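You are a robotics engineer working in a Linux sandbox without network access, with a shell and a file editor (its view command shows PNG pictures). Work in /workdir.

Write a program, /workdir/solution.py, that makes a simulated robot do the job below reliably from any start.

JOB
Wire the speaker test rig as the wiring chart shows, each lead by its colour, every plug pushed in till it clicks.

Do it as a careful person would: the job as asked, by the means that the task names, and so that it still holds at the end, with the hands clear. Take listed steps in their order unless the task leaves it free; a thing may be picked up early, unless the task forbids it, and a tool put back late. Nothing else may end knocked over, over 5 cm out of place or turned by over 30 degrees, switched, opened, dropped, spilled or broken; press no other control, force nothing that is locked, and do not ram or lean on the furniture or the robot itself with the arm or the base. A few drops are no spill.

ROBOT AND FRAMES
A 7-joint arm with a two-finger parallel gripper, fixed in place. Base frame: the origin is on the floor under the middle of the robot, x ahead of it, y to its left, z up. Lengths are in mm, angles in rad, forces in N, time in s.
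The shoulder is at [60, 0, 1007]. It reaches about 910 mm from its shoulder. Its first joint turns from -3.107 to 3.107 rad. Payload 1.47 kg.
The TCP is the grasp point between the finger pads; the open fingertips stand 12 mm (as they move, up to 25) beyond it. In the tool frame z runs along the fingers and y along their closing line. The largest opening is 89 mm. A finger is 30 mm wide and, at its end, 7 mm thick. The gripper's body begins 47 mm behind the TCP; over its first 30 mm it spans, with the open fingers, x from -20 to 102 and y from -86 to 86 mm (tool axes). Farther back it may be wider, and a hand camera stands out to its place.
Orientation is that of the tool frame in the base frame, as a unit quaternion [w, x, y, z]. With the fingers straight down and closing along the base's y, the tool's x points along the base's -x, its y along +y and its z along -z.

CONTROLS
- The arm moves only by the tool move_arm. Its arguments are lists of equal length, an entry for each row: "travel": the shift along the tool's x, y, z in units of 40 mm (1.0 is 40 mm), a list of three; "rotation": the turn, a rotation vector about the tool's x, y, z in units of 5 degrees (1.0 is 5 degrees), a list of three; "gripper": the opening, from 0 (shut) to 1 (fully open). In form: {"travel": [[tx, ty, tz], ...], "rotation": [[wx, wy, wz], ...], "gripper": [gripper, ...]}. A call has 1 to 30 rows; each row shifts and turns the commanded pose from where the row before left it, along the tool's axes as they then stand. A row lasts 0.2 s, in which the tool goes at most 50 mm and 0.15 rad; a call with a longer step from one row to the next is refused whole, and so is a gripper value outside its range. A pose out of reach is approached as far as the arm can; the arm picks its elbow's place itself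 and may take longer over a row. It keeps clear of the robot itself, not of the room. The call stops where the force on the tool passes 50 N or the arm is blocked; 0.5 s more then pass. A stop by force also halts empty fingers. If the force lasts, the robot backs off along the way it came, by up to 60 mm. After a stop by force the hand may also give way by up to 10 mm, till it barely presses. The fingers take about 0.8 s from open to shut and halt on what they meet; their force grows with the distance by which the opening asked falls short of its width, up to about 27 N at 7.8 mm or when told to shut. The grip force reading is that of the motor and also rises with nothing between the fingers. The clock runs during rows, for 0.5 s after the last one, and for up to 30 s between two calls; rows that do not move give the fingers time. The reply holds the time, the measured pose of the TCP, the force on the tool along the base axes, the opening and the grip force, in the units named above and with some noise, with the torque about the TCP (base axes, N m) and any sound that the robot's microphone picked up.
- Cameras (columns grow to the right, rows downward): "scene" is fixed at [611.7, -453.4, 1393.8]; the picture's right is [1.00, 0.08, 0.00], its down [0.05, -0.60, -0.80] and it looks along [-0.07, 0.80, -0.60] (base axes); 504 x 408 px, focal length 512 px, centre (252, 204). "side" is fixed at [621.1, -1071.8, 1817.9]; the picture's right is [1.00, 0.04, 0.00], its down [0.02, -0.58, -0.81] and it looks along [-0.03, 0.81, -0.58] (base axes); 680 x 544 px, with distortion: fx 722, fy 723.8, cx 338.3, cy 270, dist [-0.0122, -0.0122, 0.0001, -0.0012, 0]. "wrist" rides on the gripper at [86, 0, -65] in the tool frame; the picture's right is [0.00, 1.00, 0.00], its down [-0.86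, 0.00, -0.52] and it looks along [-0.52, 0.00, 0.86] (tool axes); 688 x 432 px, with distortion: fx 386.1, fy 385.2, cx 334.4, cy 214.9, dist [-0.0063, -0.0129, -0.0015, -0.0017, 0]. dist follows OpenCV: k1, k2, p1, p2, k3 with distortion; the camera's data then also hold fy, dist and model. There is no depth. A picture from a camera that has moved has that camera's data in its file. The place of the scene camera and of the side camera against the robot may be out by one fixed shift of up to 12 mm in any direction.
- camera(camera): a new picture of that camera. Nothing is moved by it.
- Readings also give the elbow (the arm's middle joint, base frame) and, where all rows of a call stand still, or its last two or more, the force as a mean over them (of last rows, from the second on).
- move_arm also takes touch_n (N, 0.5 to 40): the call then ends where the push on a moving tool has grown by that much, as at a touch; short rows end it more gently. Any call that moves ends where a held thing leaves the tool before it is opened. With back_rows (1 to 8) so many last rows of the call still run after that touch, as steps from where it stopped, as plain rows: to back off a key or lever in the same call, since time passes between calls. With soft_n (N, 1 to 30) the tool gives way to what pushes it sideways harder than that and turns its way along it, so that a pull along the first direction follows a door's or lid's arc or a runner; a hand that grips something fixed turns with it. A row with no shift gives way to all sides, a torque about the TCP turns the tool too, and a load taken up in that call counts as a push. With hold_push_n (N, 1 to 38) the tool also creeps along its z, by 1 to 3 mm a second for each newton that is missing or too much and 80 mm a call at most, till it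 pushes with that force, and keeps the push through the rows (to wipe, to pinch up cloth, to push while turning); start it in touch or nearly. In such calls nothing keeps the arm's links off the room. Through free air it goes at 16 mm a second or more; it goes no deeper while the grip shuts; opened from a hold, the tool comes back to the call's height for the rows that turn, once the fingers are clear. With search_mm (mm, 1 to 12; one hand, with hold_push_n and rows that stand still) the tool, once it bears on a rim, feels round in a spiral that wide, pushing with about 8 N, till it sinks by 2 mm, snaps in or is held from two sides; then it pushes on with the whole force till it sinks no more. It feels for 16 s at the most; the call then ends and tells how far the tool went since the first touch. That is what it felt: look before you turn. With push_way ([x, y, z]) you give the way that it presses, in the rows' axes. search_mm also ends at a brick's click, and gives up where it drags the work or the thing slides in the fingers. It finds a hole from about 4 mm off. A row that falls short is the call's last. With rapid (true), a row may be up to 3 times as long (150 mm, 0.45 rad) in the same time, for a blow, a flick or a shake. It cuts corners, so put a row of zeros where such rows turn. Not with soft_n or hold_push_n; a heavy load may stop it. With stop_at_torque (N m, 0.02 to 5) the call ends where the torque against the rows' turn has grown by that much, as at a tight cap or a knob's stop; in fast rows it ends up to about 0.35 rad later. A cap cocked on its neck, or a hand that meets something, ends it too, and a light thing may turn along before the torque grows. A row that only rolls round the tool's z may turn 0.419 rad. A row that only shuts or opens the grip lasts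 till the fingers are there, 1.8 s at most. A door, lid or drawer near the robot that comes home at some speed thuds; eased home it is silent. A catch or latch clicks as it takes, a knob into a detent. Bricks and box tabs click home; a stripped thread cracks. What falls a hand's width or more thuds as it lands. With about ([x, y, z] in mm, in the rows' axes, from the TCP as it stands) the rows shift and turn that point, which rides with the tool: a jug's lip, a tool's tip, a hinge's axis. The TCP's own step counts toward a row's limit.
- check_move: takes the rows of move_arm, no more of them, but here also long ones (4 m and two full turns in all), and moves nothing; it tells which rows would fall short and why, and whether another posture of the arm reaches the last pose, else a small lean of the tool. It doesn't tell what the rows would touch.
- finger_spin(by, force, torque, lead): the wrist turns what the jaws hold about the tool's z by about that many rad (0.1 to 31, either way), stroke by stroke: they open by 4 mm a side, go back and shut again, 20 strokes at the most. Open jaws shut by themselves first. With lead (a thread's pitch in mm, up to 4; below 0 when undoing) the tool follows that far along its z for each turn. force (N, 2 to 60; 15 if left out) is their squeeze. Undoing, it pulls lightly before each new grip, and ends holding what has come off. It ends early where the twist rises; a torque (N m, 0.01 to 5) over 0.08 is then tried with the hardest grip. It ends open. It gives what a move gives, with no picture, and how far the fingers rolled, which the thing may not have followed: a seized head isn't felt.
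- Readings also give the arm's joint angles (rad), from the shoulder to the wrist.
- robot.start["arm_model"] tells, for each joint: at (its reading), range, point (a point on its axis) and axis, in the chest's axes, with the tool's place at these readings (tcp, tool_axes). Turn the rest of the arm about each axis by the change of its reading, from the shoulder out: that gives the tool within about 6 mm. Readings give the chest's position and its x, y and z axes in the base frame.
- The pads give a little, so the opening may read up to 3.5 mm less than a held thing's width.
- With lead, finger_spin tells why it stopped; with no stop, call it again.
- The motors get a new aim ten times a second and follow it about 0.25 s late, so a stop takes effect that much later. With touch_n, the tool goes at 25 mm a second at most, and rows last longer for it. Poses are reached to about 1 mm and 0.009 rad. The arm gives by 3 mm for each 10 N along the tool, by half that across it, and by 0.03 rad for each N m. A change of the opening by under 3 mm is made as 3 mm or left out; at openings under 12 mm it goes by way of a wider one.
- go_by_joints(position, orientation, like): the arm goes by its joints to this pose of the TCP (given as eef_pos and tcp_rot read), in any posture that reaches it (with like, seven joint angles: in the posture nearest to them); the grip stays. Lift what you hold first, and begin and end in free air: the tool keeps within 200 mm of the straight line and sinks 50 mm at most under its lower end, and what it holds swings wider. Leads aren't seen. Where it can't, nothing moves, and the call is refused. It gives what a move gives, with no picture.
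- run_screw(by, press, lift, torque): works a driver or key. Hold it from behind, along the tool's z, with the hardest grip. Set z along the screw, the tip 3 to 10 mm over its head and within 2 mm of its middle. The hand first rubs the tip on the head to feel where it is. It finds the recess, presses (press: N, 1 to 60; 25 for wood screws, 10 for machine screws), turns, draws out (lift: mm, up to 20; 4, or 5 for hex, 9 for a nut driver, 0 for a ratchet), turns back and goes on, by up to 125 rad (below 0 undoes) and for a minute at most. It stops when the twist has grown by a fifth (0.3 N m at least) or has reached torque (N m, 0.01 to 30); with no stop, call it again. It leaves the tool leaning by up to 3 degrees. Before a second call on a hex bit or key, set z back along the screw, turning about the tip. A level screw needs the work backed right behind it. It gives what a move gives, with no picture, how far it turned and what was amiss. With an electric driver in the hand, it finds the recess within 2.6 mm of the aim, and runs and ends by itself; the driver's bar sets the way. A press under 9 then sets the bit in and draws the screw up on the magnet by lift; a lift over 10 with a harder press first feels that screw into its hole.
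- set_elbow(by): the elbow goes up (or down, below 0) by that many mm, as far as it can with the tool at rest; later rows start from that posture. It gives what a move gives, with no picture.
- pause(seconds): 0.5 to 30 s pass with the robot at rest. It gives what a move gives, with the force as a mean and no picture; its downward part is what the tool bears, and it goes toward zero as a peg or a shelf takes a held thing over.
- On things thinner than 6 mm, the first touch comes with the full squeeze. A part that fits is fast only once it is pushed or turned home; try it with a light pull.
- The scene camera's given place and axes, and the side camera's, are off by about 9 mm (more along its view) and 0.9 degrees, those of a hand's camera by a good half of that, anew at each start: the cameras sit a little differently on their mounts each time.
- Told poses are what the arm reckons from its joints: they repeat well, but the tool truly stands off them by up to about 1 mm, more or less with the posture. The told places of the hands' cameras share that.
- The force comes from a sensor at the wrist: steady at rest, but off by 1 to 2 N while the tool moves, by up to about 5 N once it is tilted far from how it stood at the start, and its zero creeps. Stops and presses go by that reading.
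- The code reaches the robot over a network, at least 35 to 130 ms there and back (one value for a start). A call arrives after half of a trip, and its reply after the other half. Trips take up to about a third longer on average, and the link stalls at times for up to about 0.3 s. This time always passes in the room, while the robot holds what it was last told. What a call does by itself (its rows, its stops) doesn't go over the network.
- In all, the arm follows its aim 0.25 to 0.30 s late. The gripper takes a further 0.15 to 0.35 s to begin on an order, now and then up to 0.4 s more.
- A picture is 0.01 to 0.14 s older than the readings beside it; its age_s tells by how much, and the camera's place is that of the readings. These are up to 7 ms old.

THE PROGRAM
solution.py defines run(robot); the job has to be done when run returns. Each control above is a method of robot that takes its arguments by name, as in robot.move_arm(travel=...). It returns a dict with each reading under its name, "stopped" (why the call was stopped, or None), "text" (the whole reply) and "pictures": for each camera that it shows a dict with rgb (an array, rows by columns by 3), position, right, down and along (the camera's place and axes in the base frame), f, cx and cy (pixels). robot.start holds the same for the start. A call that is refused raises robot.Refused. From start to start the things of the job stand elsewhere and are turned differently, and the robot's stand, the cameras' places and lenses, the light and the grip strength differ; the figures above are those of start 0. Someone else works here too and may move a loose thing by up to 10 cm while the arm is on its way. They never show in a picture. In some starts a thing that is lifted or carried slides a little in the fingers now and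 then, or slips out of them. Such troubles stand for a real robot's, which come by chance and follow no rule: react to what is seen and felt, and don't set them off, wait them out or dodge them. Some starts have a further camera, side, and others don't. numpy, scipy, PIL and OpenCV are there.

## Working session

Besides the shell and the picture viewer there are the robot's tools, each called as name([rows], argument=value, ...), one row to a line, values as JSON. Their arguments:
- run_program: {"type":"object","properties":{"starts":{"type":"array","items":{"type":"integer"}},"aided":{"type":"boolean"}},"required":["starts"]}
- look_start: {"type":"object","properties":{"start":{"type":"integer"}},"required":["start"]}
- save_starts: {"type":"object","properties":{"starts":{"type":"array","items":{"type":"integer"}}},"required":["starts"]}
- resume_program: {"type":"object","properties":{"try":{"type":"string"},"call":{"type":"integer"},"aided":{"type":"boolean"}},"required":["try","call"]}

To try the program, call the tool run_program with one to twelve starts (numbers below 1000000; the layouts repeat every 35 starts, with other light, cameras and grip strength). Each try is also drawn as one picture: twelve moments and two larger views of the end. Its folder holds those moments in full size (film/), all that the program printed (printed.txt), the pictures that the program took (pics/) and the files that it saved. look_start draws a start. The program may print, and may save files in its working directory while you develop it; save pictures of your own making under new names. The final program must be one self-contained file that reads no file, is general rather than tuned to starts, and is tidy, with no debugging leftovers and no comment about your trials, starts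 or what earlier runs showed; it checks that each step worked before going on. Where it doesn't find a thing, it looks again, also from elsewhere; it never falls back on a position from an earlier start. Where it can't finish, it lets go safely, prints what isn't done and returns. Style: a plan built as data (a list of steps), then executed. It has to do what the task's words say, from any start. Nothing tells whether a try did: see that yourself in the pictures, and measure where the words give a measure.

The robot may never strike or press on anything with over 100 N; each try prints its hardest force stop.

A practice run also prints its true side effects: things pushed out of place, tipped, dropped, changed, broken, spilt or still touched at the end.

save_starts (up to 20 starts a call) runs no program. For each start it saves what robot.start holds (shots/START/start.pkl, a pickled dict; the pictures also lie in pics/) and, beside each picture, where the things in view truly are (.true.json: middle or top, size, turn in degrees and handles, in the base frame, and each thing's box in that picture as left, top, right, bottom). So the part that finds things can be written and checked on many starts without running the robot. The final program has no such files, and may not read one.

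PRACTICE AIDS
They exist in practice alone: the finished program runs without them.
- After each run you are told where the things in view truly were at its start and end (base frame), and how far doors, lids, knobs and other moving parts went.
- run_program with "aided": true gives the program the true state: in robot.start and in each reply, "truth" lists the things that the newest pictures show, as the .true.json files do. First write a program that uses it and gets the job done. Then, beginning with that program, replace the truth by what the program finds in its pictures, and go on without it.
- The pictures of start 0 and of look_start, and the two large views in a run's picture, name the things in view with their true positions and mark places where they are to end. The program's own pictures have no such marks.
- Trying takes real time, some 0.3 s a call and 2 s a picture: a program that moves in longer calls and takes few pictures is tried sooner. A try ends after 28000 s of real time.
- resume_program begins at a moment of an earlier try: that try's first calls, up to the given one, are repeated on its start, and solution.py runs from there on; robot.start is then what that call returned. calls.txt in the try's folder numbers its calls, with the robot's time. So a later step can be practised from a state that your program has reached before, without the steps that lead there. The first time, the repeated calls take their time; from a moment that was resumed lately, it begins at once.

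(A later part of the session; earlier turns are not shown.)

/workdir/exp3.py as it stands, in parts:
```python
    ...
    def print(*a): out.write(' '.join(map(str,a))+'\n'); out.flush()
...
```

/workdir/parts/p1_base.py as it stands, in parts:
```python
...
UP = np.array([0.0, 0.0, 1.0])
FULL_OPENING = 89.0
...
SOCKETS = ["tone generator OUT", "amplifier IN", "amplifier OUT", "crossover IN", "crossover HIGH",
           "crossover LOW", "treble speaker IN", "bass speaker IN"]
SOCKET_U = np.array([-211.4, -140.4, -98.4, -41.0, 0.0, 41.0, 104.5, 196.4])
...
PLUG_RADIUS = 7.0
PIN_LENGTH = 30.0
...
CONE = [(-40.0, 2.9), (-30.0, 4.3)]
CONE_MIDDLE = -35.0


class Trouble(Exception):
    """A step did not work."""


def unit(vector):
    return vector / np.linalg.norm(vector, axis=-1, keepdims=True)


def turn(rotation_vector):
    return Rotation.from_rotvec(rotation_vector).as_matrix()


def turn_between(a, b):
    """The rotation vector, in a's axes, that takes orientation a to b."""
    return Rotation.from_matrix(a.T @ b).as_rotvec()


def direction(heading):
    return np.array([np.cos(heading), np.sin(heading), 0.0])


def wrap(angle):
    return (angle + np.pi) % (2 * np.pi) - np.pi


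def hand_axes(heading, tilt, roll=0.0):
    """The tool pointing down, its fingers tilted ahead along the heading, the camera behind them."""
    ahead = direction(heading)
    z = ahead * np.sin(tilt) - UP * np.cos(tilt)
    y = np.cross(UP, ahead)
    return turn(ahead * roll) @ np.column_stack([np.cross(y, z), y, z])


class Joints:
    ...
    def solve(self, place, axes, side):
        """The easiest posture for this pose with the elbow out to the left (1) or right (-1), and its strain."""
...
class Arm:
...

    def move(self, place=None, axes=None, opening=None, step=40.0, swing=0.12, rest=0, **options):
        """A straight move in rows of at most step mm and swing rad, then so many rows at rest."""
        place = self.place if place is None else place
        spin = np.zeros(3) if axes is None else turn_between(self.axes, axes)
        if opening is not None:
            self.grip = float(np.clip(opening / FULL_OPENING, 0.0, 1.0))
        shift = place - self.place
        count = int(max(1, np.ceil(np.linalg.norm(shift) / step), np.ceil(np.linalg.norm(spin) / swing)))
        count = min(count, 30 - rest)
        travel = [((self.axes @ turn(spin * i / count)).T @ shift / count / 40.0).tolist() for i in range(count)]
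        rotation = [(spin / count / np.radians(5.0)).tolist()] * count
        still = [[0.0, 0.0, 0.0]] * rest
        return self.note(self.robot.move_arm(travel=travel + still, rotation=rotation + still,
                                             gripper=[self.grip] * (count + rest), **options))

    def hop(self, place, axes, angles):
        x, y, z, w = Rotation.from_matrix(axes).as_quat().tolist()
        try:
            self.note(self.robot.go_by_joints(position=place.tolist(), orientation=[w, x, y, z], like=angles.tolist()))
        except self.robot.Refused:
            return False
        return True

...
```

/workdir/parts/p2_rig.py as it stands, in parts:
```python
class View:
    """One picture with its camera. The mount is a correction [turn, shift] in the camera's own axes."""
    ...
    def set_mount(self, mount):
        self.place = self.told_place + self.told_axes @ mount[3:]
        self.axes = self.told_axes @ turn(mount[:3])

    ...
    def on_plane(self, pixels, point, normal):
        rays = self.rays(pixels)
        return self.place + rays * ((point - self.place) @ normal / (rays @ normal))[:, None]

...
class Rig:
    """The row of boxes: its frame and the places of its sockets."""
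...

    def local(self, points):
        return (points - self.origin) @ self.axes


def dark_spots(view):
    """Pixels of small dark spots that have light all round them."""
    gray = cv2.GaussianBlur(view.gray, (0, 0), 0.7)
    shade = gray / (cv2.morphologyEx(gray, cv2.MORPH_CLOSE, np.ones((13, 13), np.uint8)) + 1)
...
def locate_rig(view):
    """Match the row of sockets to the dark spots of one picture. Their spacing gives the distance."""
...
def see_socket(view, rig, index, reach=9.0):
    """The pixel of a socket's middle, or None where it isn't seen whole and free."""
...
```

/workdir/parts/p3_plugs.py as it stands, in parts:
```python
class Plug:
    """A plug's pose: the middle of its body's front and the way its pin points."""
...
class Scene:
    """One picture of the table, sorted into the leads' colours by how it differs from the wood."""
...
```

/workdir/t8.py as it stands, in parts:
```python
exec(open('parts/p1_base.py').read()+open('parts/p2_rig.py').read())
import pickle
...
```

```bash
cd /workdir && python3 - <<'EOF'
s=open('parts/p1_base.py').read()
a=s.index('    def move(self'); b=s.index('    def hop(self')
s=s[:a]+'''    def move(self, place=None, axes=None, opening=None, step=30.0, rest=0, **options):
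        """A straight move in rows of at most step mm, then so many rows at rest."""
        shift = np.zeros(3) if place is None else place - self.place
        spin = np.zeros(3) if axes is None else turn_between(self.axes, axes)
        if opening is not None:
            self.grip = opening / FULL_OPENING
        count = int(min(30 - rest, max(1, np.ceil(np.linalg.norm(shift) / step), np.ceil(np.linalg.norm(spin) / 0.1))))
        travel = [((self.axes @ turn(spin * i / count)).T @ shift / count / 40.0).tolist() for i in range(count)]
        rotation = [(spin / count / np.radians(5.0)).tolist()] * count
        still = [[0.0, 0.0, 0.0]] * rest
        return self.note(self.robot.move_arm(travel=travel + still, rotation=rotation + still,
                                             gripper=[self.grip] * (count + rest), **options))

    def shift(self, by, **options):
        return self.move(self.place + by, **options)

    def force(self):
        return np.array(self.reply.get("mean force", self.reply["wrist_force"]), float)

'''+s[b:]
s=s.replace('''CONE_MIDDLE = -35.0
''','''CONE_MIDDLE = -35.0

TILT = np.radians(22)
GRASP_BEHIND = 26.5
FINGER_AHEAD = 23.2
FINGER_BELOW = 28.4
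GRASP_OPENING = 24.0
''')
open('parts/p1_base.py','w').write(s)
s=open('parts/p2_rig.py').read()
s=s.replace('''    def local(self, points):
        return (points - self.origin) @ self.axes
''','''    def local(self, points):
        return (points - self.origin) @ self.axes

    def pose(self, u, v, w, heading=0.0, tilt=0.0, roll=0.0):
        """A pose of the tool, its angles in degrees."""
        return self.at(u, v, w), hand_axes(self.heading + np.radians(heading), np.radians(tilt), np.radians(roll))
''')
s+='''

def calibrate(sightings, rig):
    """Fit the camera's mount and the rig's frame to sightings (view, socket numbers, pixels)."""
    scale = np.array([0.01, 0.01, 0.01, 1.0, 1.0, 1.0])

    def misses(x):
        sockets, errors = Rig(x[6:9], x[9] / 100).sockets, [x[:3] / 3, x[3:6] / 15]
        for view, numbers, pixels in sightings:
            view.set_mount(x[:6] * scale)
            errors.append((view.pixels(sockets[numbers]) - pixels).ravel())
        return np.concatenate(errors)

    fit = least_squares(misses, np.r_[np.zeros(6), rig.origin, rig.heading * 100], loss="soft_l1")
    return Rig(fit.x[6:9], fit.x[9] / 100), fit.x[:6] * scale, np.median(np.abs(fit.fun[6:]))
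'''
open('parts/p2_rig.py','w').write(s)
EOF
cat > parts/p4_job.py <<'EOF'


class Job:
    """The steps of the job, and what is known about the rig and the leads."""

    def __init__(self, robot):
        self.robot, self.arm = robot, Arm(robot)
        self.rig, self.mount = None, np.zeros(6)
        self.filled, self.last_seen = {}, {}
        self.held = None

    def look(self):
        return View(self.robot.camera(camera="wrist")["pictures"]["wrist"], self.mount)

    def strain(self, poses, side):
        return max(self.arm.joints.solve(place, axes, side)[1] for place, axes in poses)

    def easiest(self, poses):
        """Of poses that serve alike, the first that is easy, or else the least strained."""
        strains = []
        for pose in poses:
            strains.append(self.strain([pose], self.arm.side))
            if strains[-1] < 0.3:
                break
        return poses[int(np.argmin(strains))]

    def rise(self, height):
        u, v, w = self.rig.local(self.arm.place)
        if w < height - 5:
            self.arm.move(self.rig.at(u, min(v, -45.0), height))

    def take_side(self, side):
        """Swing the elbow over. The hand makes a whole turn as it does, so this is done high up."""
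        if side != self.arm.side:
            self.rise(110)
            pose = self.rig.pose(-60, -130, 300)
            self.arm.go(*pose)
            self.arm.side = side
            self.arm.go(*pose)

    def find_rig(self):
        arm = self.arm
        for bearing, reach in ((28, 430), (45, 430), (10, 430), (28, 520), (28, 360), (62, 430), (-10, 430)):
            bearing, heading = np.radians(bearing), np.radians(bearing + 12)
            arm.go(direction(bearing) * 500 + UP * 1050, hand_axes(heading, np.radians(12)))
            arm.move(direction(bearing) * reach + UP * 1030, hand_axes(heading, np.radians(28)), opening=0, rest=1)
            self.rig = locate_rig(self.look())
            if self.rig:
                return
        raise Trouble("the rig was not found")

    def calibrate(self):
        sightings = []
        for pose in CALIBRATION_POSES:
            self.arm.go(*self.rig.pose(*pose))
            view = self.look()
            seen = {number: see_socket(view, self.rig, number) for number in range(len(SOCKETS))}
            seen = {number: pixel for number, pixel in seen.items() if pixel is not None}
            if seen:
                sightings.append((view, list(seen), np.array(list(seen.values()))))
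        if len(sightings) < 5:
            raise Trouble("too few sockets were seen")
        self.rig, self.mount, miss = calibrate(sightings, self.rig)
        if miss > 1.5:
            raise Trouble("the sockets do not fit the rig's layout")
        return miss

    def loose(self, scene, colour):
        """The plugs of a colour in a picture that lie on the table and are in no socket."""
        def is_in(plug, socket):
            pixel = scene.view.pixels(plug.at(CONE_MIDDLE))
            cone = self.rig.sockets[socket] + CONE_MIDDLE * self.rig.ahead
            return np.linalg.norm(scene.view.on_plane(pixel, cone, UP)[0] - cone) < 9

        return [plug for plug in scene.plugs(colour) if not any(is_in(plug, socket) for socket in self.filled)]

    def survey(self, colour):
        """Look from above till the lead's loose plugs are found. Gives them from left to right."""
        wanted = 2 - list(self.filled.values()).count(colour)
        near = self.last_seen.get(colour, 0.0)
        stations = [(np.clip(near, -260, 170), -115)]
        stations += sorted(((u, v) for u in (-260, -60, 150) for v in (-100, -165)), key=lambda at: abs(at[0] - near))
        found = []
        self.rise(110)
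        for u, v in stations:
            self.arm.go(*self.easiest([self.rig.pose(u, v, 200, heading) for heading in (0, 20, -20, 40, -40)]))
            scene = Scene(self.look(), self.rig)
            for other in scene.maps:
                plugs = self.loose(scene, other)
                if plugs:
                    self.last_seen[other] = np.mean([self.rig.local(plug.front)[0] for plug in plugs])
                if other == colour:
                    found += [new for new in plugs if all(np.linalg.norm(new.at(-15) - old.at(-15)) > 12 for old in found)]
            if len(found) >= wanted:
                break
        if not found:
            raise Trouble(f"no loose {colour} plug was found")
        return sorted(found[:wanted], key=lambda plug: self.rig.local(plug.at(CONE_MIDDLE))[0])

    def grasp_pose(self, plug, lift=0.0):
        return plug.at(-GRASP_BEHIND) + UP * (FINGER_BELOW - PLUG_RADIUS + lift), hand_axes(plug.heading, TILT)

    def take(self, plug):
        """Look again from close by, feel for the table on both sides of the plug and grip its flats."""
        arm = self.arm
        arm.move(opening=GRASP_OPENING)
        for _ in range(3):
            arm.go(*self.grasp_pose(plug, 85))
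            before = plug
            near = self.loose(Scene(self.look(), self.rig), plug.colour)
            plug = min(near, key=lambda other: np.linalg.norm(other.front - before.front), default=None)
            if plug is None or np.linalg.norm(plug.at(-15) - before.at(-15)) > 25:
                raise Trouble(f"the {before.colour} plug is no longer there")
            if np.linalg.norm(plug.front - before.front) < 8:
                break
        arm.move(*self.grasp_pose(plug, 22))
        arm.move(*self.grasp_pose(plug, 6), step=4, touch_n=4)
        if not arm.reply["stopped"]:
            arm.move(*self.grasp_pose(plug, -4), step=0.8, touch_n=2)
        arm.shift(UP * 0.4)
        arm.move(opening=0, rest=1)
        if not 11.5 < arm.reply["opening"] < 16:
            raise Trouble(f"the fingers did not close on the {plug.colour} plug's flats")
        ahead = unit(np.cross(arm.axes[:, 1], UP))
        front = ahead * GRASP_BEHIND - UP * (FINGER_BELOW - PLUG_RADIUS + 0.4)
        self.held = Plug(front @ arm.axes, ahead @ arm.axes, plug.colour)

    def check_hold(self):
        if self.arm.reply["opening"] < 11:
            colour, self.held = self.held.colour, None
            raise Trouble(f"the {colour} plug slipped out")

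    def carry(self, u, v, heading=0.0):
        """Lift the lead till it hangs free, take it across and lower it till the held plug is just off the table."""
        arm, rig = self.arm, self.rig
        start = rig.local(arm.place)
        self.rise(110)
        stops = max(1, int(abs(u - start[0]) / 150) + 1)
        for share in np.arange(stops + 1) / stops:
            at = start[0] + share * (u - start[0])
            arm.go(*self.easiest([rig.pose(at, -70, CARRY_HEIGHT, heading + more, tilt)
                                  for more, tilt in ((0, 22), (0, 10), (15, 10), (-15, 10), (30, 5), (-30, 5))]))
            self.check_hold()
        arm.go(*rig.pose(u, v, 200, heading, 22))
        arm.go(*rig.pose(u, v, 100, heading, 22))
        self.check_hold()

    def lay_down(self):
        arm = self.arm
        u, v, _ = self.rig.local(arm.place)
        arm.move(self.rig.at(u, v, 45))
        arm.move(self.rig.at(u, v, FINGER_BELOW + 0.5), step=1.5, touch_n=3)
        self.let_go()

    def let_go(self):
        self.arm.move(opening=GRASP_OPENING, rest=1)
        self.held = None
        self.arm.shift(UP * 30, step=15)

    def socket_pose(self, socket, depth, lift=0.0):
        """The tool's pose that holds the plug in line with a socket, its tip so deep in."""
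        tilt = np.arctan2(self.held.axis[2], -self.held.axis[0])
        axes = hand_axes(self.rig.heading, tilt)
        return self.rig.sockets[socket] + self.rig.ahead * depth + UP * lift - axes @ self.held.at(PIN_LENGTH), axes

    def line_up(self, socket):
        arm = self.arm
        self.rise(100)
        arm.go(*self.socket_pose(socket, -22, 45))
        arm.move(*self.socket_pose(socket, -22), rest=2)
        self.check_hold()
        return self.see_held(socket)

    def enter(self, socket, offset):
        """Bring the pin into the socket's mouth, trying round the expected place where it meets the front."""
        arm, rig = self.arm, self.rig
        rings = [(0.0, 1), (2.6, 6), (5.0, 10)]
        for radius, count in rings:
            for angle in np.arange(count) * 2 * np.pi / count:
                aside = offset + radius * (np.cos(angle) * UP + np.sin(angle) * rig.right)
                place, axes = self.socket_pose(socket, -5)
                arm.move(place + aside, axes, step=8, rest=2)
                self.check_hold()
                if np.linalg.norm(place + aside - arm.place) > 0.5:
                    arm.move(place + aside, axes, rest=2)
                rest = arm.force()
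                arm.shift(rig.ahead * 14, step=1.0, rest=2, touch_n=5)
                if rig.local(arm.place + arm.axes @ self.held.at(PIN_LENGTH))[1] > 6:
                    return rest
                arm.shift(-rig.ahead * 4, step=4)
        raise Trouble(f"the pin did not enter the {SOCKETS[socket]} socket")

    def push_home(self, rest):
        """Push on in short steps, giving way to the sides, till the click. False where the plug slides in the fingers."""
        arm, rig = self.arm, self.rig
        for _ in range(20):
            aside, push, down = (arm.force() - rest) @ rig.axes * [1, -1, 1]
            room = -FINGER_AHEAD - rig.local(arm.place)[1]
            if push > 40 or room < 0.3:
                return False
            give = np.clip(0.15 * np.array([aside, 0.0, down]), -0.8, 0.8)
            arm.shift(rig.axes @ give + rig.ahead * np.clip(room / 2, 1.5, 4.0), step=1.5, rest=2)
            if "heard" in arm.reply:
                return True
        return False

    def ease_off(self, rest):
        push = (rest - self.arm.force()) @ self.rig.ahead
        self.arm.shift(-self.rig.ahead * max(0.0, 0.12 * (push - 3)), rest=2)

    def insert(self, socket):
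        offset = self.line_up(socket)
        rest = self.enter(socket, offset)
        clicked = self.push_home(rest)
        self.ease_off(rest)
        colour = self.held.colour
        self.let_go()
        if not clicked:
            raise Trouble("no click")
        self.filled[socket] = colour
        self.last_seen[colour] = SOCKET_U[socket]

    def choose_side(self, poses):
        strains = {side: self.strain(poses, side) + 0.3 * (side != self.arm.side) for side in (1, -1)}
        self.take_side(min(strains, key=strains.get))

    def park(self, colour, hold, u):
        plug = self.survey(colour)[hold]
        self.choose_side([self.grasp_pose(plug), self.grasp_pose(plug, 85), self.rig.pose(u, -100, 30, 0, 22)])
        self.take(plug)
        self.carry(u, -100)
        self.lay_down()
        self.last_seen[colour] = u

    def plug_in(self, colour, hold, socket, high):
        plug = self.survey(colour)[hold]
        self.choose_side([self.grasp_pose(plug), self.grasp_pose(plug, 85), self.rig.pose(SOCKET_U[socket], -30, 56, 0, 22)])
        self.take(plug)
        if high:
            self.carry(SOCKET_U[socket], -80)
        self.insert(socket)


CARRY_HEIGHT = 310.0
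CALIBRATION_POSES = [(0, -130, 220, 0, 20, 0), (-130, -110, 150, -15, 20, 0), (-100, -70, 100, 0, 25, 20),
                     (-100, -50, 150, 10, -5, -15), (0, -60, 100, 0, 22, 0), (30, -70, 130, 0, 30, -25),
                     (120, -80, 100, 0, 22, 0), (170, -110, 140, 40, 20, 0), (60, -110, 200, 0, 0, 20),
                     (0, -120, 120, 0, 35, 0)]
PLAN = [("find_rig",), ("calibrate",), ("park", "white", -1, -250), ("plug_in", "blue", -1, 6, True),
        ("park", "red", 0, 150), ("plug_in", "blue", 0, 4, False), ("plug_in", "red", 0, 5, False),
        ("plug_in", "red", 0, 7, False), ("plug_in", "yellow", -1, 3, False), ("plug_in", "yellow", 0, 2, False),
        ("plug_in", "white", -1, 1, False), ("plug_in", "white", 0, 0, False)]


def run(robot):
    job = Job(robot)
    for name, *details in PLAN:
        for attempt in range(3):
            try:
                getattr(job, name)(*details)
                break
            except Trouble as trouble:
                print(trouble)
                job.let_go()
        else:
            return
EOF
cat > parts/dev.py <<'EOF'

import pickle,sys,time as _time,traceback
LOG=[]; OUT=open('log.txt','w')
np.set_printoptions(suppress=True,linewidth=220,precision=1)
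def say(*a): OUT.write(' '.join(map(str,a))+'\n'); OUT.flush()
def keep(**k): LOG.append(k)
def dump(): pickle.dump(LOG,open('log.pkl','wb'))
_Job,_Arm,_run=Job,Arm,run
JOB=[None]
def tplug(t):
    y,p=np.radians(t['yaw']+90),np.radians(t.get('tilt',90)); ax=direction(y)*np.sin(p)+UP*np.cos(p)
    return Plug(np.array(t['centre'])+5*ax,ax,t['name'].split()[0])
def show(rig,p): return '(%.0f,%.0f,%.0f h%.0f p%.0f)'%(*rig.local(p.front),np.degrees(wrap(p.heading-rig.heading)),np.degrees(np.arcsin(p.axis[2])))
class Arm(_Arm):
    calls=0
    def note(self,reply):
        r=_Arm.note(self,reply); j=JOB[0]; Arm.calls+=1
        who=[f.name for f in traceback.extract_stack()[:-1] if f.name not in('move','shift','hop','note','wrapped')][-1]
        short=reply.get('out of reach, approached as far as the arm can')
        if j and j.rig:
            if short or reply.get('heard') or (reply.get('stopped') and who not in('take','lay_down')): say('   !',who,'call',Arm.calls-1,j.rig.local(self.place),(reply.get('stopped') or '')[:70],short or '',reply.get('heard') or '')
            keep(tag='move',who=who,call=Arm.calls-1,at=j.rig.local(self.place),force=self.force()@j.rig.axes,opening=reply['opening'],angles=self.angles,heard=reply.get('heard'),stopped=reply.get('stopped'))
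        return r
    def hop(self,*a):
        ok=_Arm.hop(self,*a)
        if not ok: Arm.calls+=1; say('   ! hop refused',a[0],a[2])
        return ok
    def go(self,*a,**k):
        ok=_Arm.go(self,*a,**k)
        if not ok: say('   ! go failed',a[0],self.place,self.angles)
        return ok
class Job(_Job):
    def __init__(self,robot): _Job.__init__(self,robot); JOB[0]=self; self.truth=[]
    def look(self):
        rep=self.robot.camera(camera='wrist'); Arm.calls+=1; pic=rep['pictures']['wrist']
        self.truth=[tplug(t) for t in rep.get('truth') or [] if t['name'].endswith(' plug')]
        who=[f.name for f in traceback.extract_stack()[:-1] if f.name!='wrapped'][-1]
        keep(tag='look',who=who,call=Arm.calls-1,pic=pic,place=self.arm.place,axes=self.arm.axes,opening=self.arm.reply['opening'],truth=rep.get('truth'),mount=self.mount,rig=self.rig and (self.rig.origin,self.rig.heading),filled=dict(self.filled),held=self.held and (self.held.front,self.held.axis,self.held.colour))
        return View(pic,self.mount)
exec(open('/workdir/parts/dev_extra.py').read()) if False else None
def trace(name,after=None):
    f=getattr(Job,name)
    def wrapped(self,*a,**k):
        if not after: say(name,*a,'call',Arm.calls-1,'t',self.arm.reply['time'])
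        try: r=f(self,*a,**k)
        except Trouble as t: say('  TROUBLE in',name,t); raise
        if after: after(self,r,*a)
        return r
    setattr(Job,name,wrapped)
def run(robot):
    try: _run(robot)
    finally:
        say('end; filled',JOB[0].filled,'calls',Arm.calls); dump()
EOF
cat > parts/dev2.py <<'EOF'
def see_held(self,socket):
    self.look(); a=self.arm; want=a.place+a.axes@self.held.front
    t=min(self.truth,key=lambda p:np.linalg.norm(p.front-want))
    say('  held truth-nominal',(t.front-want)@self.rig.axes,show(self.rig,t))
    return np.zeros(3)
Job.see_held=see_held
for n in ('park','plug_in','take_side'): trace(n)
trace('calibrate',lambda s,r:say('calibrated',r.round(2),s.rig.origin,np.degrees(s.rig.heading).round(1),s.mount*[100,100,100,1,1,1]))
trace('survey',lambda s,r,c:say('  found',*[show(s.rig,p) for p in r],'| true',*[show(s.rig,p) for p in s.truth if p.colour==c]))
trace('take',lambda s,r,p:say('  took at',s.rig.local(s.arm.place),s.arm.reply['opening'],s.arm.reply['gripper_force'],'side',s.arm.side))
trace('push_home',lambda s,r,rest:say('  pushed',r,s.rig.local(s.arm.place),[tuple(np.round(l['force']-rest@s.rig.axes).astype(int).tolist()) for l in LOG[-8:] if l['tag']=='move']))
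EOF
sed -i '/dev_extra/d' parts/dev.py
cat > build.sh <<'EOF'
cd /workdir; cat parts/p1_base.py parts/p2_rig.py parts/p3_plugs.py parts/p4_job.py > final.py
if [ "$1" = final ]; then cp final.py solution.py; else cat final.py parts/dev.py parts/dev2.py $1 > solution.py; fi
python3 -m py_compile solution.py
EOF
sh build.sh
```

```text
(no output)
```

run_program(starts=[0], aided=true)

```text
start 0: the program ran to its end; ended at 374 s after 259 calls; force stops 0; side effects: none; picture: runs/013_start0/film.png
truly, at the start (base frame, mm): white lead middle [621.0, 112.0, 743.0]; white plug middle [663.0, 197.0, 747.0], turned -43.0 degrees; white plug middle [703.0, 161.0, 747.0], turned -43.0 degrees; yellow lead middle [462.0, 245.0, 743.0]; yellow plug middle [495.0, 334.0, 747.0], turned -37.0 degrees; yellow plug middle [538.0, 301.0, 747.0], turned -37.0 degrees; blue lead middle [708.0, 15.0, 743.0]; blue plug middle [721.0, 109.0, 747.0], turned -25.0 degrees; blue plug middle [771.0, 86.0, 747.0], turned -25.0 degrees; red lead middle [514.0, 177.0, 743.0]; red plug middle [569.0, 255.0, 747.0], turned -52.0 degrees; red plug middle [602.0, 212.0, 747.0], turned -52.0 degrees
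truly, at the end (base frame, mm): white lead middle [354.0, 335.0, 744.0]; white plug middle [319.0, 431.0, 747.0], turned 1.0 degrees; white plug middle [432.0, 411.0, 747.0], turned -32.0 degrees; yellow lead middle [459.0, 247.0, 743.0]; yellow plug middle [495.0, 333.0, 747.0], turned -38.0 degrees; yellow plug middle [537.0, 302.0, 747.0], turned -40.0 degrees; blue lead middle [638.0, 189.0, 756.0]; blue plug middle [662.0, 287.0, 774.0], turned -45.0 degrees; blue plug middle [735.0, 213.0, 774.0], turned -45.0 degrees; red lead middle [616.0, 188.0, 752.0]; red plug middle [643.0, 258.0, 748.0], turned -42.0 degrees; red plug middle [691.0, 258.0, 774.0], turned -45.0 degrees; wiring chart middle [874.0, 508.0, 873.0], turned -48.0 degrees; duster middle [477.0, 631.0, 759.0], its own corners [[571.0, 670.0, 741.0], [511.0, 570.0, 741.0], [402.0, 644.0, 748.0], [482.0, 707.0, 751.0]], 18% lying open
the fingers did not close on the red plug's flats
no click
no click
```

```bash
cd /workdir && cat $(ls -d runs/* | tail -1)/log.txt | cut -c1-220 | head -90
```

```text
calibrated 0.18 [665.7 290.7 739.4] 45.0 [ 0.9  0.5 -0.   0.8  4.  -1.5]
park white -1 -250 call 36 t 42.2
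  found (64,-62,7 h3 p0) (117,-60,7 h2 p0) | true (64,-63,8 h2 p0) (118,-60,8 h2 p0)
take_side 1 call 39 t 45.5
  took at [119.4 -85.9  28.8] 13.9 26.9 side 1
plug_in blue -1 6 True call 59 t 78.3
  found (167,-84,7 h20 p0) (217,-66,7 h21 p0) | true (166,-85,8 h20 p0) (218,-65,8 h20 p0)
take_side 1 call 63 t 83.7
  took at [227.9 -90.1  29. ] 13.9 26.6 side 1
  held truth-nominal [ 0.7 -0.4  0.7] (105,-52,34 h0 p0)
   ! push_home call 88 [103.9 -26.9  55. ]   snap
  pushed True [103.9 -26.9  55. ] [(-2, -1, 0), (-3, -5, 1), (-3, -6, 1), (-4, -9, 2), (-5, -12, 3), (-5, -15, 3), (-4, -14, 2), (-3, -12, 1)]
park red 0 150 call 91 t 128.8
  found (-41,-89,7 h-11 p0) (1,-94,7 h-2 p0) | true (-42,-89,8 h-11 p0) (1,-94,8 h-2 p0)
take_side 1 call 94 t 131.6
  took at [ -47.3 -114.7   29.1] 13.9 27.0 side 1
plug_in blue 0 4 False call 112 t 158.8
  found (21,-103,7 h57 p0) | true (21,-104,8 h57 p0) (105,-2,34 h0 p-1)
take_side 1 call 115 t 161.6
  took at [  44.2 -116.9   28.9] 13.9 26.7 side 1
  held truth-nominal [-0.1  1.   0.2] (-1,-50,33 h1 p0)
   ! enter call 132 [ -0.4 -56.6  54.6] stopped in row 8: the force on the tool changed by as much as was aske  
   ! push_home call 142 [ -0.5 -28.1  55.6]   snap
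  pushed True [ -0.5 -28.1  55.6] [(-1, -3, 0), (-2, -6, 1), (-2, -5, 0), (-3, -9, 1), (-3, -14, 2), (-3, -13, 1), (-2, -12, -1), (-2, -14, 0)]
plug_in red 0 5 False call 145 t 209.0
  found (73,-95,7 h-3 p0) (119,-110,7 h-59 p0) | true (119,-111,8 h-57 p5) (72,-95,8 h-3 p0)
take_side 1 call 148 t 212.7
  TROUBLE in take the fingers did not close on the red plug's flats
  TROUBLE in plug_in the fingers did not close on the red plug's flats
plug_in red 0 5 False call 157 t 225.9
  found (69,-91,7 h-0 p0) (119,-112,7 h-62 p0) | true (119,-113,8 h-60 p5) (69,-91,8 h0 p0)
take_side 1 call 160 t 228.6
  took at [  69.  -117.3   32.7] 13.9 26.8 side 1
  held truth-nominal [ 2.3 -1.3 -3.2] (44,-54,30 h-2 p0)
   ! enter call 175 [ 41.8 -55.6  54.4] stopped in row 10: the force on the tool changed by as much as was ask  
  pushed False [ 39.9 -23.1  58.9] [(-3, -9, 2), (-5, -15, 4), (-6, -22, 5), (-5, -22, 3), (-1, -9, 1), (-1, -9, 0), (0, -9, 0), (-1, -10, 0)]
  TROUBLE in plug_in no click
plug_in red 0 5 False call 193 t 278.0
  found (97,-98,7 h-99 p0) | true (96,-101,16 h-98 p11) (41,-4,35 h0 p0)
take_side -1 call 207 t 292.8
  took at [ 80.4 -98.2  30.6] 13.9 27.2 side -1
  held truth-nominal [  0.3 -11.5   2.7] (43,-64,43 h-1 p4)
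   ! enter call 236 [ 43.9 -64.6  48.7]   snap
   ! enter call 238 [ 43.5 -56.2  52.7] stopped in row 7: the force on the tool changed by as much as was aske  
  pushed False [ 40.9 -22.3  61.7] [(-2, -30, 9), (-2, -35, 9), (-2, -26, 5), (-3, -32, 6), (-3, -35, 5), (-2, -35, 4), (-2, -35, 3), (-2, -33, 3)]
  TROUBLE in plug_in no click
end; filled {6: 'blue', 4: 'blue'} calls 260
```

View /workdir/runs/013_start0/film.png

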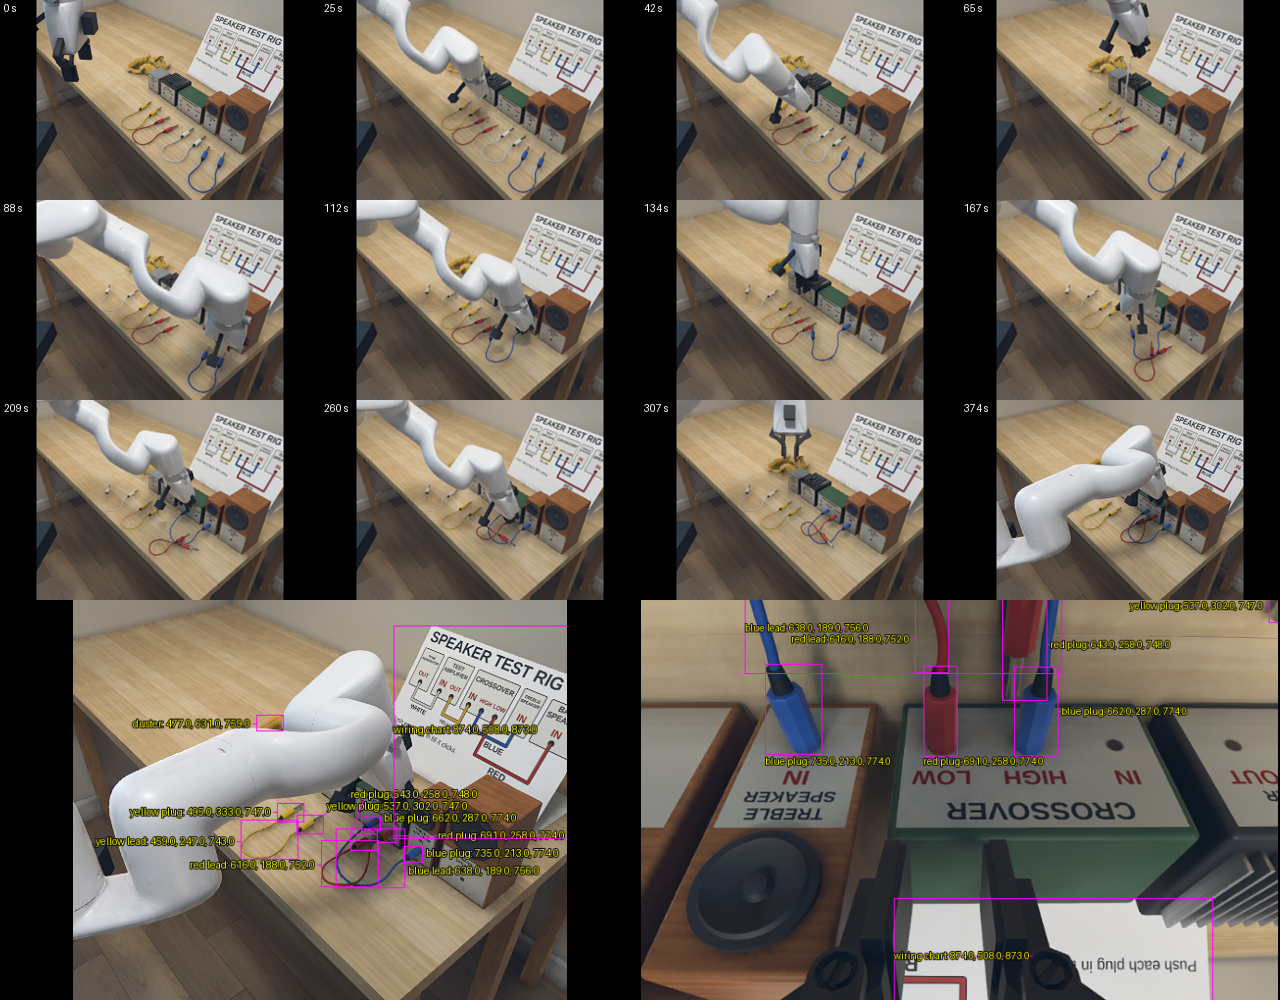

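```bash
cd /workdir && cat > looks.py <<'EOF'
import sys,pickle,cv2,numpy as np,glob
run=glob.glob('runs/%s*'%sys.argv[1])[0]; L=[l for l in pickle.load(open(run+'/log.pkl','rb')) if l['tag']=='look']
sel=sys.argv[2:]
L=[l for l in L if l['who'] in sel or str(l['call']) in sel]
cols=3 if len(L)>4 else 2; sc=1 if len(L)<=4 else 0.75
T=[]
for l in L:
    i=np.ascontiguousarray(np.asarray(l['pic']['rgb'])[::-1,::-1,::-1]); i=cv2.resize(i,None,fx=sc,fy=sc,interpolation=cv2.INTER_AREA); cv2.putText(i,'%d %s'%(l['call'],l['who']),(5,20),0,0.6,(0,255,0),2); T.append(i)
while len(T)%cols: T.append(T[0]*0)
cv2.imwrite('tmp/a.png',np.vstack([np.hstack(T[i:i+cols]) for i in range(0,len(T),cols)]))
EOF
python3 looks.py 013 survey
```

```text
(no output)
```

View /workdir/tmp/a.png

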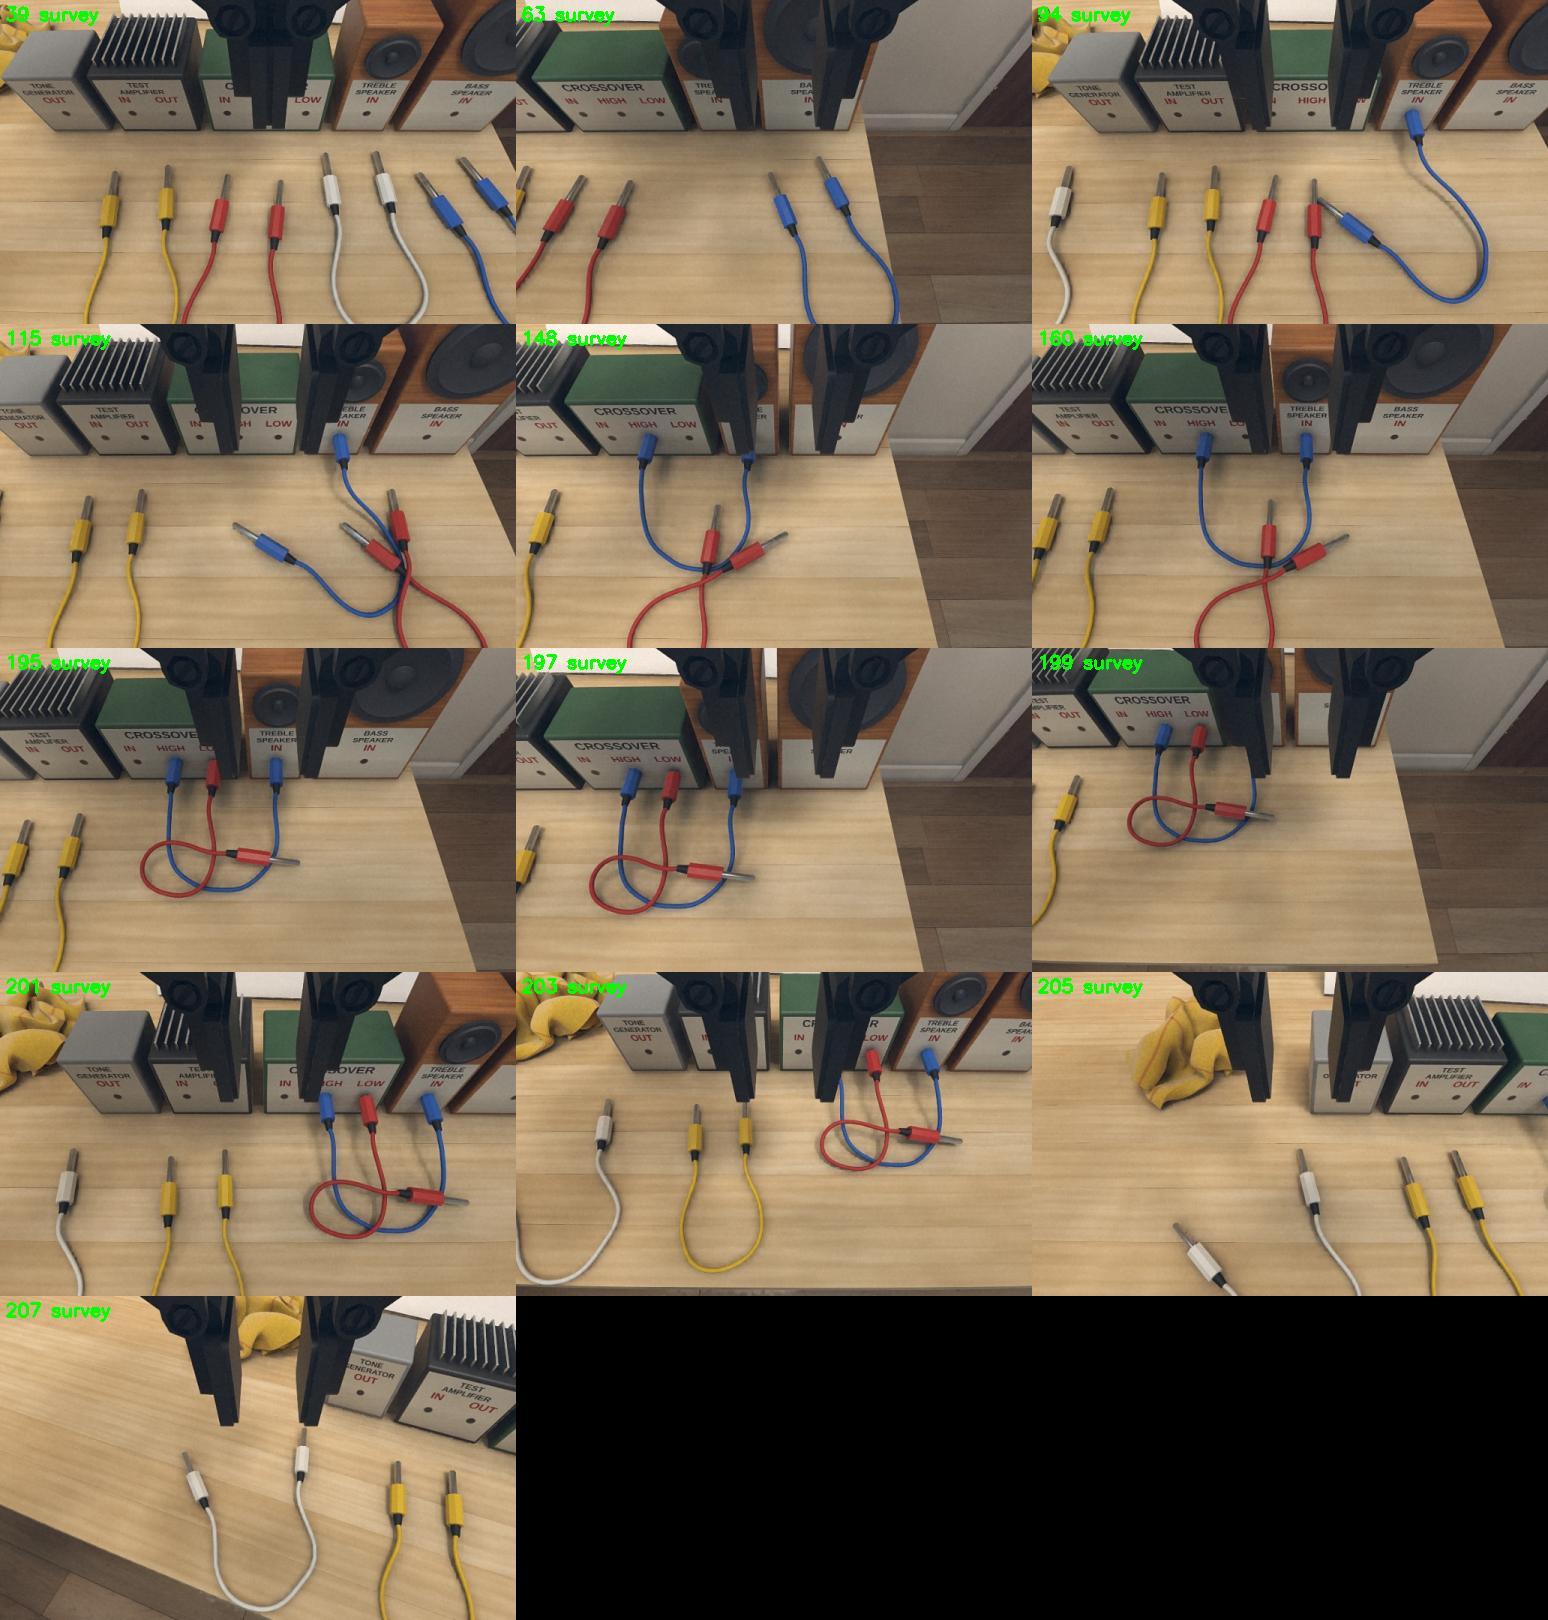

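```bash
cd /workdir && python3 - <<'EOF'
import pickle,numpy as np
np.set_printoptions(suppress=True,precision=1)
L=pickle.load(open('runs/013_start0/log.pkl','rb'))
for l in L:
    if l['tag']=='move' and (40<=l['call']<=59 or 170<=l['call']<=192): print(l['call'],l['who'],l['at'],l['force'],l['opening'])
print([ (l['rig'],l['mount']) for l in L if l['tag']=='look'][-1])
EOF
sed -n 44,52p runs/013_start0/calls.txt | tr '\n' ';'
```

```text
40 take [  -0.1 -114.8  199.7] [0.  0.1 0.1] 24.0
41 go [118.2 -86.6 113.2] [-0.1  0.2  0.1] 24.0
43 take [119.5 -86.5  50.2] [0.2 0.2 0.2] 24.0
44 take [119.  -85.6  34.9] [-0.   0.3  0.1] 24.0
45 take [119.  -86.1  28.6] [-0.   0.3  0.5] 24.0
46 take [119.  -86.   28.7] [-0.   0.1  0.3] 24.0
47 take [119.4 -85.9  28.8] [-0.   0.4  0.3] 13.9
48 rise [118.7 -86.6 109.8] [-0.1  0.4 -0.3] 13.9
49 go [119.8 -69.9 309.3] [ 0.1  0.4 -0.3] 13.9
50 go [ -3.1 -70.4 310. ] [ 0.2  0.5 -0.1] 13.9
51 go [-126.6  -70.2  309.9] [ 0.5  0.4 -0.1] 13.9
52 go [-250.7  -70.3  310.2] [0.2 0.1 0. ] 13.9
53 go [-250.1  -85.1  254.5] [ 0.1  0.2 -0.2] 13.9
54 go [-249.9 -100.2  200. ] [-0.1  0.3  0. ] 13.9
55 go [-249.8 -100.   100. ] [ 0.1  0.4 -0.1] 13.9
56 lay_down [-249.1  -99.7   44.8] [ 0.1  0.4 -0.2] 13.9
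57 lay_down [-250.8 -100.6   29.6] [ 0.2  0.4 -0.1] 13.9
58 let_go [-250.9 -100.5   29.6] [0.2 0.3 0. ] 23.6
59 let_go [-250.3 -101.2   59.2] [0.1 0.2 0.2] 23.6
170 go [ 40.9 -78.3 100. ] [-0.1  0.5  0.2] 13.9
171 line_up [ 41.6 -79.   54.7] [0.1 0.7 0.1] 13.9
173 enter [ 40.3 -61.6  54.9] [0.2 0.4 0.1] 13.9
174 enter [ 41.4 -60.6  54.9] [0.2 0.4 0.3] 13.9
175 enter [ 41.8 -55.6  54.4] [ 0.2 -0.2  0.4] 13.9
176 enter [ 40.9 -59.   54.3] [0.3 0.6 0.3] 13.9
177 enter [ 41.4 -61.8  57.2] [0.3 0.5 0.3] 13.9
178 enter [ 40.6 -61.2  58.3] [0.2 0.6 0.2] 13.9
179 enter [ 40.4 -47.2  57.6] [-1.3 -0.1  0.6] 13.9
180 push_home [ 40.9 -45.5  57.6] [-1.3 -3.6  1.6] 13.9
181 push_home [ 41.2 -44.3  57.4] [-2.4 -8.4  2.2] 13.6
182 push_home [ 41.4 -43.4  57.8] [ -4.5 -14.2   3.8] 13.6
183 push_home [ 41.5 -43.   57.8] [ -6.2 -21.3   5.7] 13.9
184 push_home [ 41.4 -39.5  57. ] [ -5.  -21.3   3.4] 13.9
185 push_home [ 39.9 -29.1  58.9] [-0.9 -8.3  0.8] 13.6
186 push_home [ 40.  -26.6  59.2] [-0.6 -8.7  0.4] 13.6
187 push_home [ 39.7 -24.7  59.1] [-0.2 -8.6  0.1] 13.6
188 push_home [ 39.9 -23.1  58.9] [-0.5 -8.9  0.1] 13.6
189 ease_off [ 39.9 -23.1  58.9] [-0.5 -9.   0.1] 13.6
190 let_go [ 40.  -23.2  59. ] [0.1 0.1 0.5] 23.6
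191 let_go [ 38.2 -23.2  86.6] [ 0.7 -5.1 -3. ] 23.6
192 let_go [ 38.2 -23.2  86.6] [ 0.6 -5.1 -2.9] 23.6
((array([665.7, 290.7, 739.4]), np.float64(0.7847061457942884)), array([ 0. ,  0. , -0. ,  0.8,  4. , -1.5]))
44 53.1 s move_arm;45 56.2 s move_arm;46 57.0 s move_arm;47 58.7 s move_arm;48 60.0 s move_arm;49 62.2 s go_by_joints;50 64.7 s go_by_joints;51 66.3 s go_by_joints;52 67.8 s go_by_joints;
```

```bash
cd /workdir && cat > exp7.py <<'EOF'
def run(robot):
    job=Job(robot); arm=job.arm; arm.grip=0; rig=job.rig=Rig([665.7,290.7,739.4],0.7847)
    def rep(tag):
        T=[tplug(t) for t in robot.camera(camera='side')['truth'] if t['name']=='white plug']
        T=sorted(T,key=lambda p:-np.linalg.norm(p.front-arm.place))
        say(tag,rig.local(arm.place).round(),[show(rig,p) for p in T[:1]],'tip w',rig.local(T[0].at(30))[2].round())
    for w in (160,200,240,280,320):
        arm.move(*rig.pose(119,-80,w,0,22),step=15,rest=3); rep('up')
    arm.move(*rig.pose(119,-80,320,0,0),step=15,rest=5); rep('tilt0')
    arm.move(*rig.pose(119,-80,320,0,22),step=15,rest=5); rep('tilt22')
    arm.go(*rig.pose(-60,-70,320,0,22)); rep('joints'); rep('joints'); arm.go(*rig.pose(-270,-70,320,0,22)); arm.move(rest=10); rep('there')
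    for name,path in [('straight',[(-270,-70,240),(-270,-70,160),(-270,-70,60)]),
                      ('left',[(-290,-70,240),(-340,-70,160),(-400,-70,60)]),
                      ('left back',[(-290,-70,250),(-310,-130,190),(-350,-130,110),(-400,-70,60)]),
                      ('right',[(-250,-70,240),(-220,-70,160),(-200,-70,60)])]:
        for p in path:
            arm.move(*rig.pose(*p,0,22),step=10,rest=2); rep(name)
        arm.move(*rig.pose(path[-1][0],-70,320,0,22),step=20); arm.go(*rig.pose(-270,-70,320,0,22)); arm.move(rest=10); rep('there')
EOF
sh build.sh exp7.py
```

```text
(no output)
```

resume_program(try="013_start0", call=48, aided=true)

```text
start 0: the program ran to its end; ended at 152 s after 63 calls; force stops 0; side effects: rig white lead b is still touched; picture: runs/014_start0/film.png
truly, at the start (base frame, mm): white lead middle [621.0, 112.0, 743.0]; white plug middle [663.0, 197.0, 747.0], turned -43.0 degrees; white plug middle [703.0, 161.0, 747.0], turned -43.0 degrees; yellow lead middle [462.0, 245.0, 743.0]; yellow plug middle [495.0, 334.0, 747.0], turned -37.0 degrees; yellow plug middle [538.0, 301.0, 747.0], turned -37.0 degrees; blue lead middle [708.0, 15.0, 743.0]; blue plug middle [721.0, 109.0, 747.0], turned -25.0 degrees; blue plug middle [771.0, 86.0, 747.0], turned -25.0 degrees; red lead middle [514.0, 177.0, 743.0]; red plug middle [569.0, 255.0, 747.0], turned -52.0 degrees; red plug middle [602.0, 212.0, 747.0], turned -52.0 degrees
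truly, at the end (base frame, mm): white lead middle [393.0, 393.0, 931.0]; white plug middle [370.0, 416.0, 781.0], turned 116.0 degrees; white plug middle [441.0, 446.0, 1038.0], turned -46.0 degrees; yellow lead middle [461.0, 245.0, 743.0]; yellow plug middle [495.0, 334.0, 747.0], turned -37.0 degrees; yellow plug middle [538.0, 301.0, 747.0], turned -37.0 degrees; blue lead middle [708.0, 15.0, 743.0]; blue plug middle [721.0, 109.0, 747.0], turned -25.0 degrees; blue plug middle [771.0, 86.0, 747.0], turned -25.0 degrees; red lead middle [514.0, 178.0, 743.0]; red plug middle [569.0, 255.0, 747.0], turned -54.0 degrees; red plug middle [602.0, 212.0, 747.0], turned -52.0 degrees; duster middle [477.0, 631.0, 759.0], its own corners [[571.0, 670.0, 741.0], [511.0, 570.0, 741.0], [402.0, 644.0, 748.0], [482.0, 707.0, 751.0]], 18% lying open
```

```bash
cd /workdir && cat $(ls -d runs/* | tail -1)/log.txt | cut -c1-160 | head -50
```

```text
up [119. -80. 161.] ['(57,-63,11 h46 p11)'] tip w 16.0
up [119. -79. 200.] ['(56,-63,19 h82 p24)'] tip w 31.0
up [119. -80. 240.] ['(67,-100,29 h112 p44)'] tip w 50.0
up [119. -80. 280.] ['(85,-128,37 h136 p66)'] tip w 65.0
up [119. -80. 320.] ['(118,-147,49 h167 p88)'] tip w 79.0
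tilt0 [118. -80. 320.] ['(101,-151,65 h162 p84)'] tip w 94.0
tilt22 [120. -80. 320.] ['(104,-125,48 h168 p83)'] tip w 77.0
joints [-60. -71. 320.] ['(-72,-123,47 h168 p85)'] tip w 76.0
joints [-60. -71. 320.] ['(-75,-120,48 h167 p84)'] tip w 77.0
there [-270.  -70.  320.] ['(-318,-125,51 h161 p77)'] tip w 81.0
straight [-270.  -71.  240.] ['(-298,-143,29 h155 p43)'] tip w 49.0
straight [-270.  -69.  160.] ['(-361,-122,9 h91 p8)'] tip w 13.0
straight [-270.  -70.   61.] ['(-359,-112,8 h47 p0)'] tip w 8.0
there [-270.  -70.  320.] ['(-269,-127,46 h171 p88)'] tip w 76.0
left [-290.  -69.  240.] ['(-293,-136,34 h96 p55)'] tip w 58.0
left [-340.  -70.  159.] ['(-293,-74,9 h35 p8)'] tip w 13.0
left [-400.  -71.   60.] ['(-343,-79,8 h-67 p0)'] tip w 8.0
   ! run call 21 [-400.5  -70.8  205.8]  row 8 (row 8: the arm would meet the robot's body; short by 3.0 mm and 0.0 rad) 
there [-270.  -70.  320.] ['(-240,-147,48 h173 p83)'] tip w 77.0
left back [-290.  -71.  250.] ['(-277,-159,35 h100 p58)'] tip w 60.0
left back [-310. -129.  190.] ['(-278,-139,12 h84 p13)'] tip w 18.0
left back [-350. -130.  109.] ['(-270,-135,8 h-55 p1)'] tip w 8.0
left back [-401.  -70.   61.] ['(-283,-135,8 h124 p0)'] tip w 8.0
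   ! run call 28 [-400.2  -68.8  205.4]  row 8 (row 8: the arm would meet the robot's body; short by 15.0 mm and 0.0 rad) 
there [-270.  -70.  320.] ['(-259,-142,46 h168 p87)'] tip w 76.0
right [-250.  -71.  240.] ['(-290,-116,28 h124 p40)'] tip w 47.0
right [-220.  -70.  160.] ['(-302,-100,9 h80 p8)'] tip w 13.0
right [-200.  -71.   60.] ['(-297,-91,8 h41 p0)'] tip w 8.0
there [-270.  -70.  320.] ['(-302,-124,48 h161 p80)'] tip w 77.0
```

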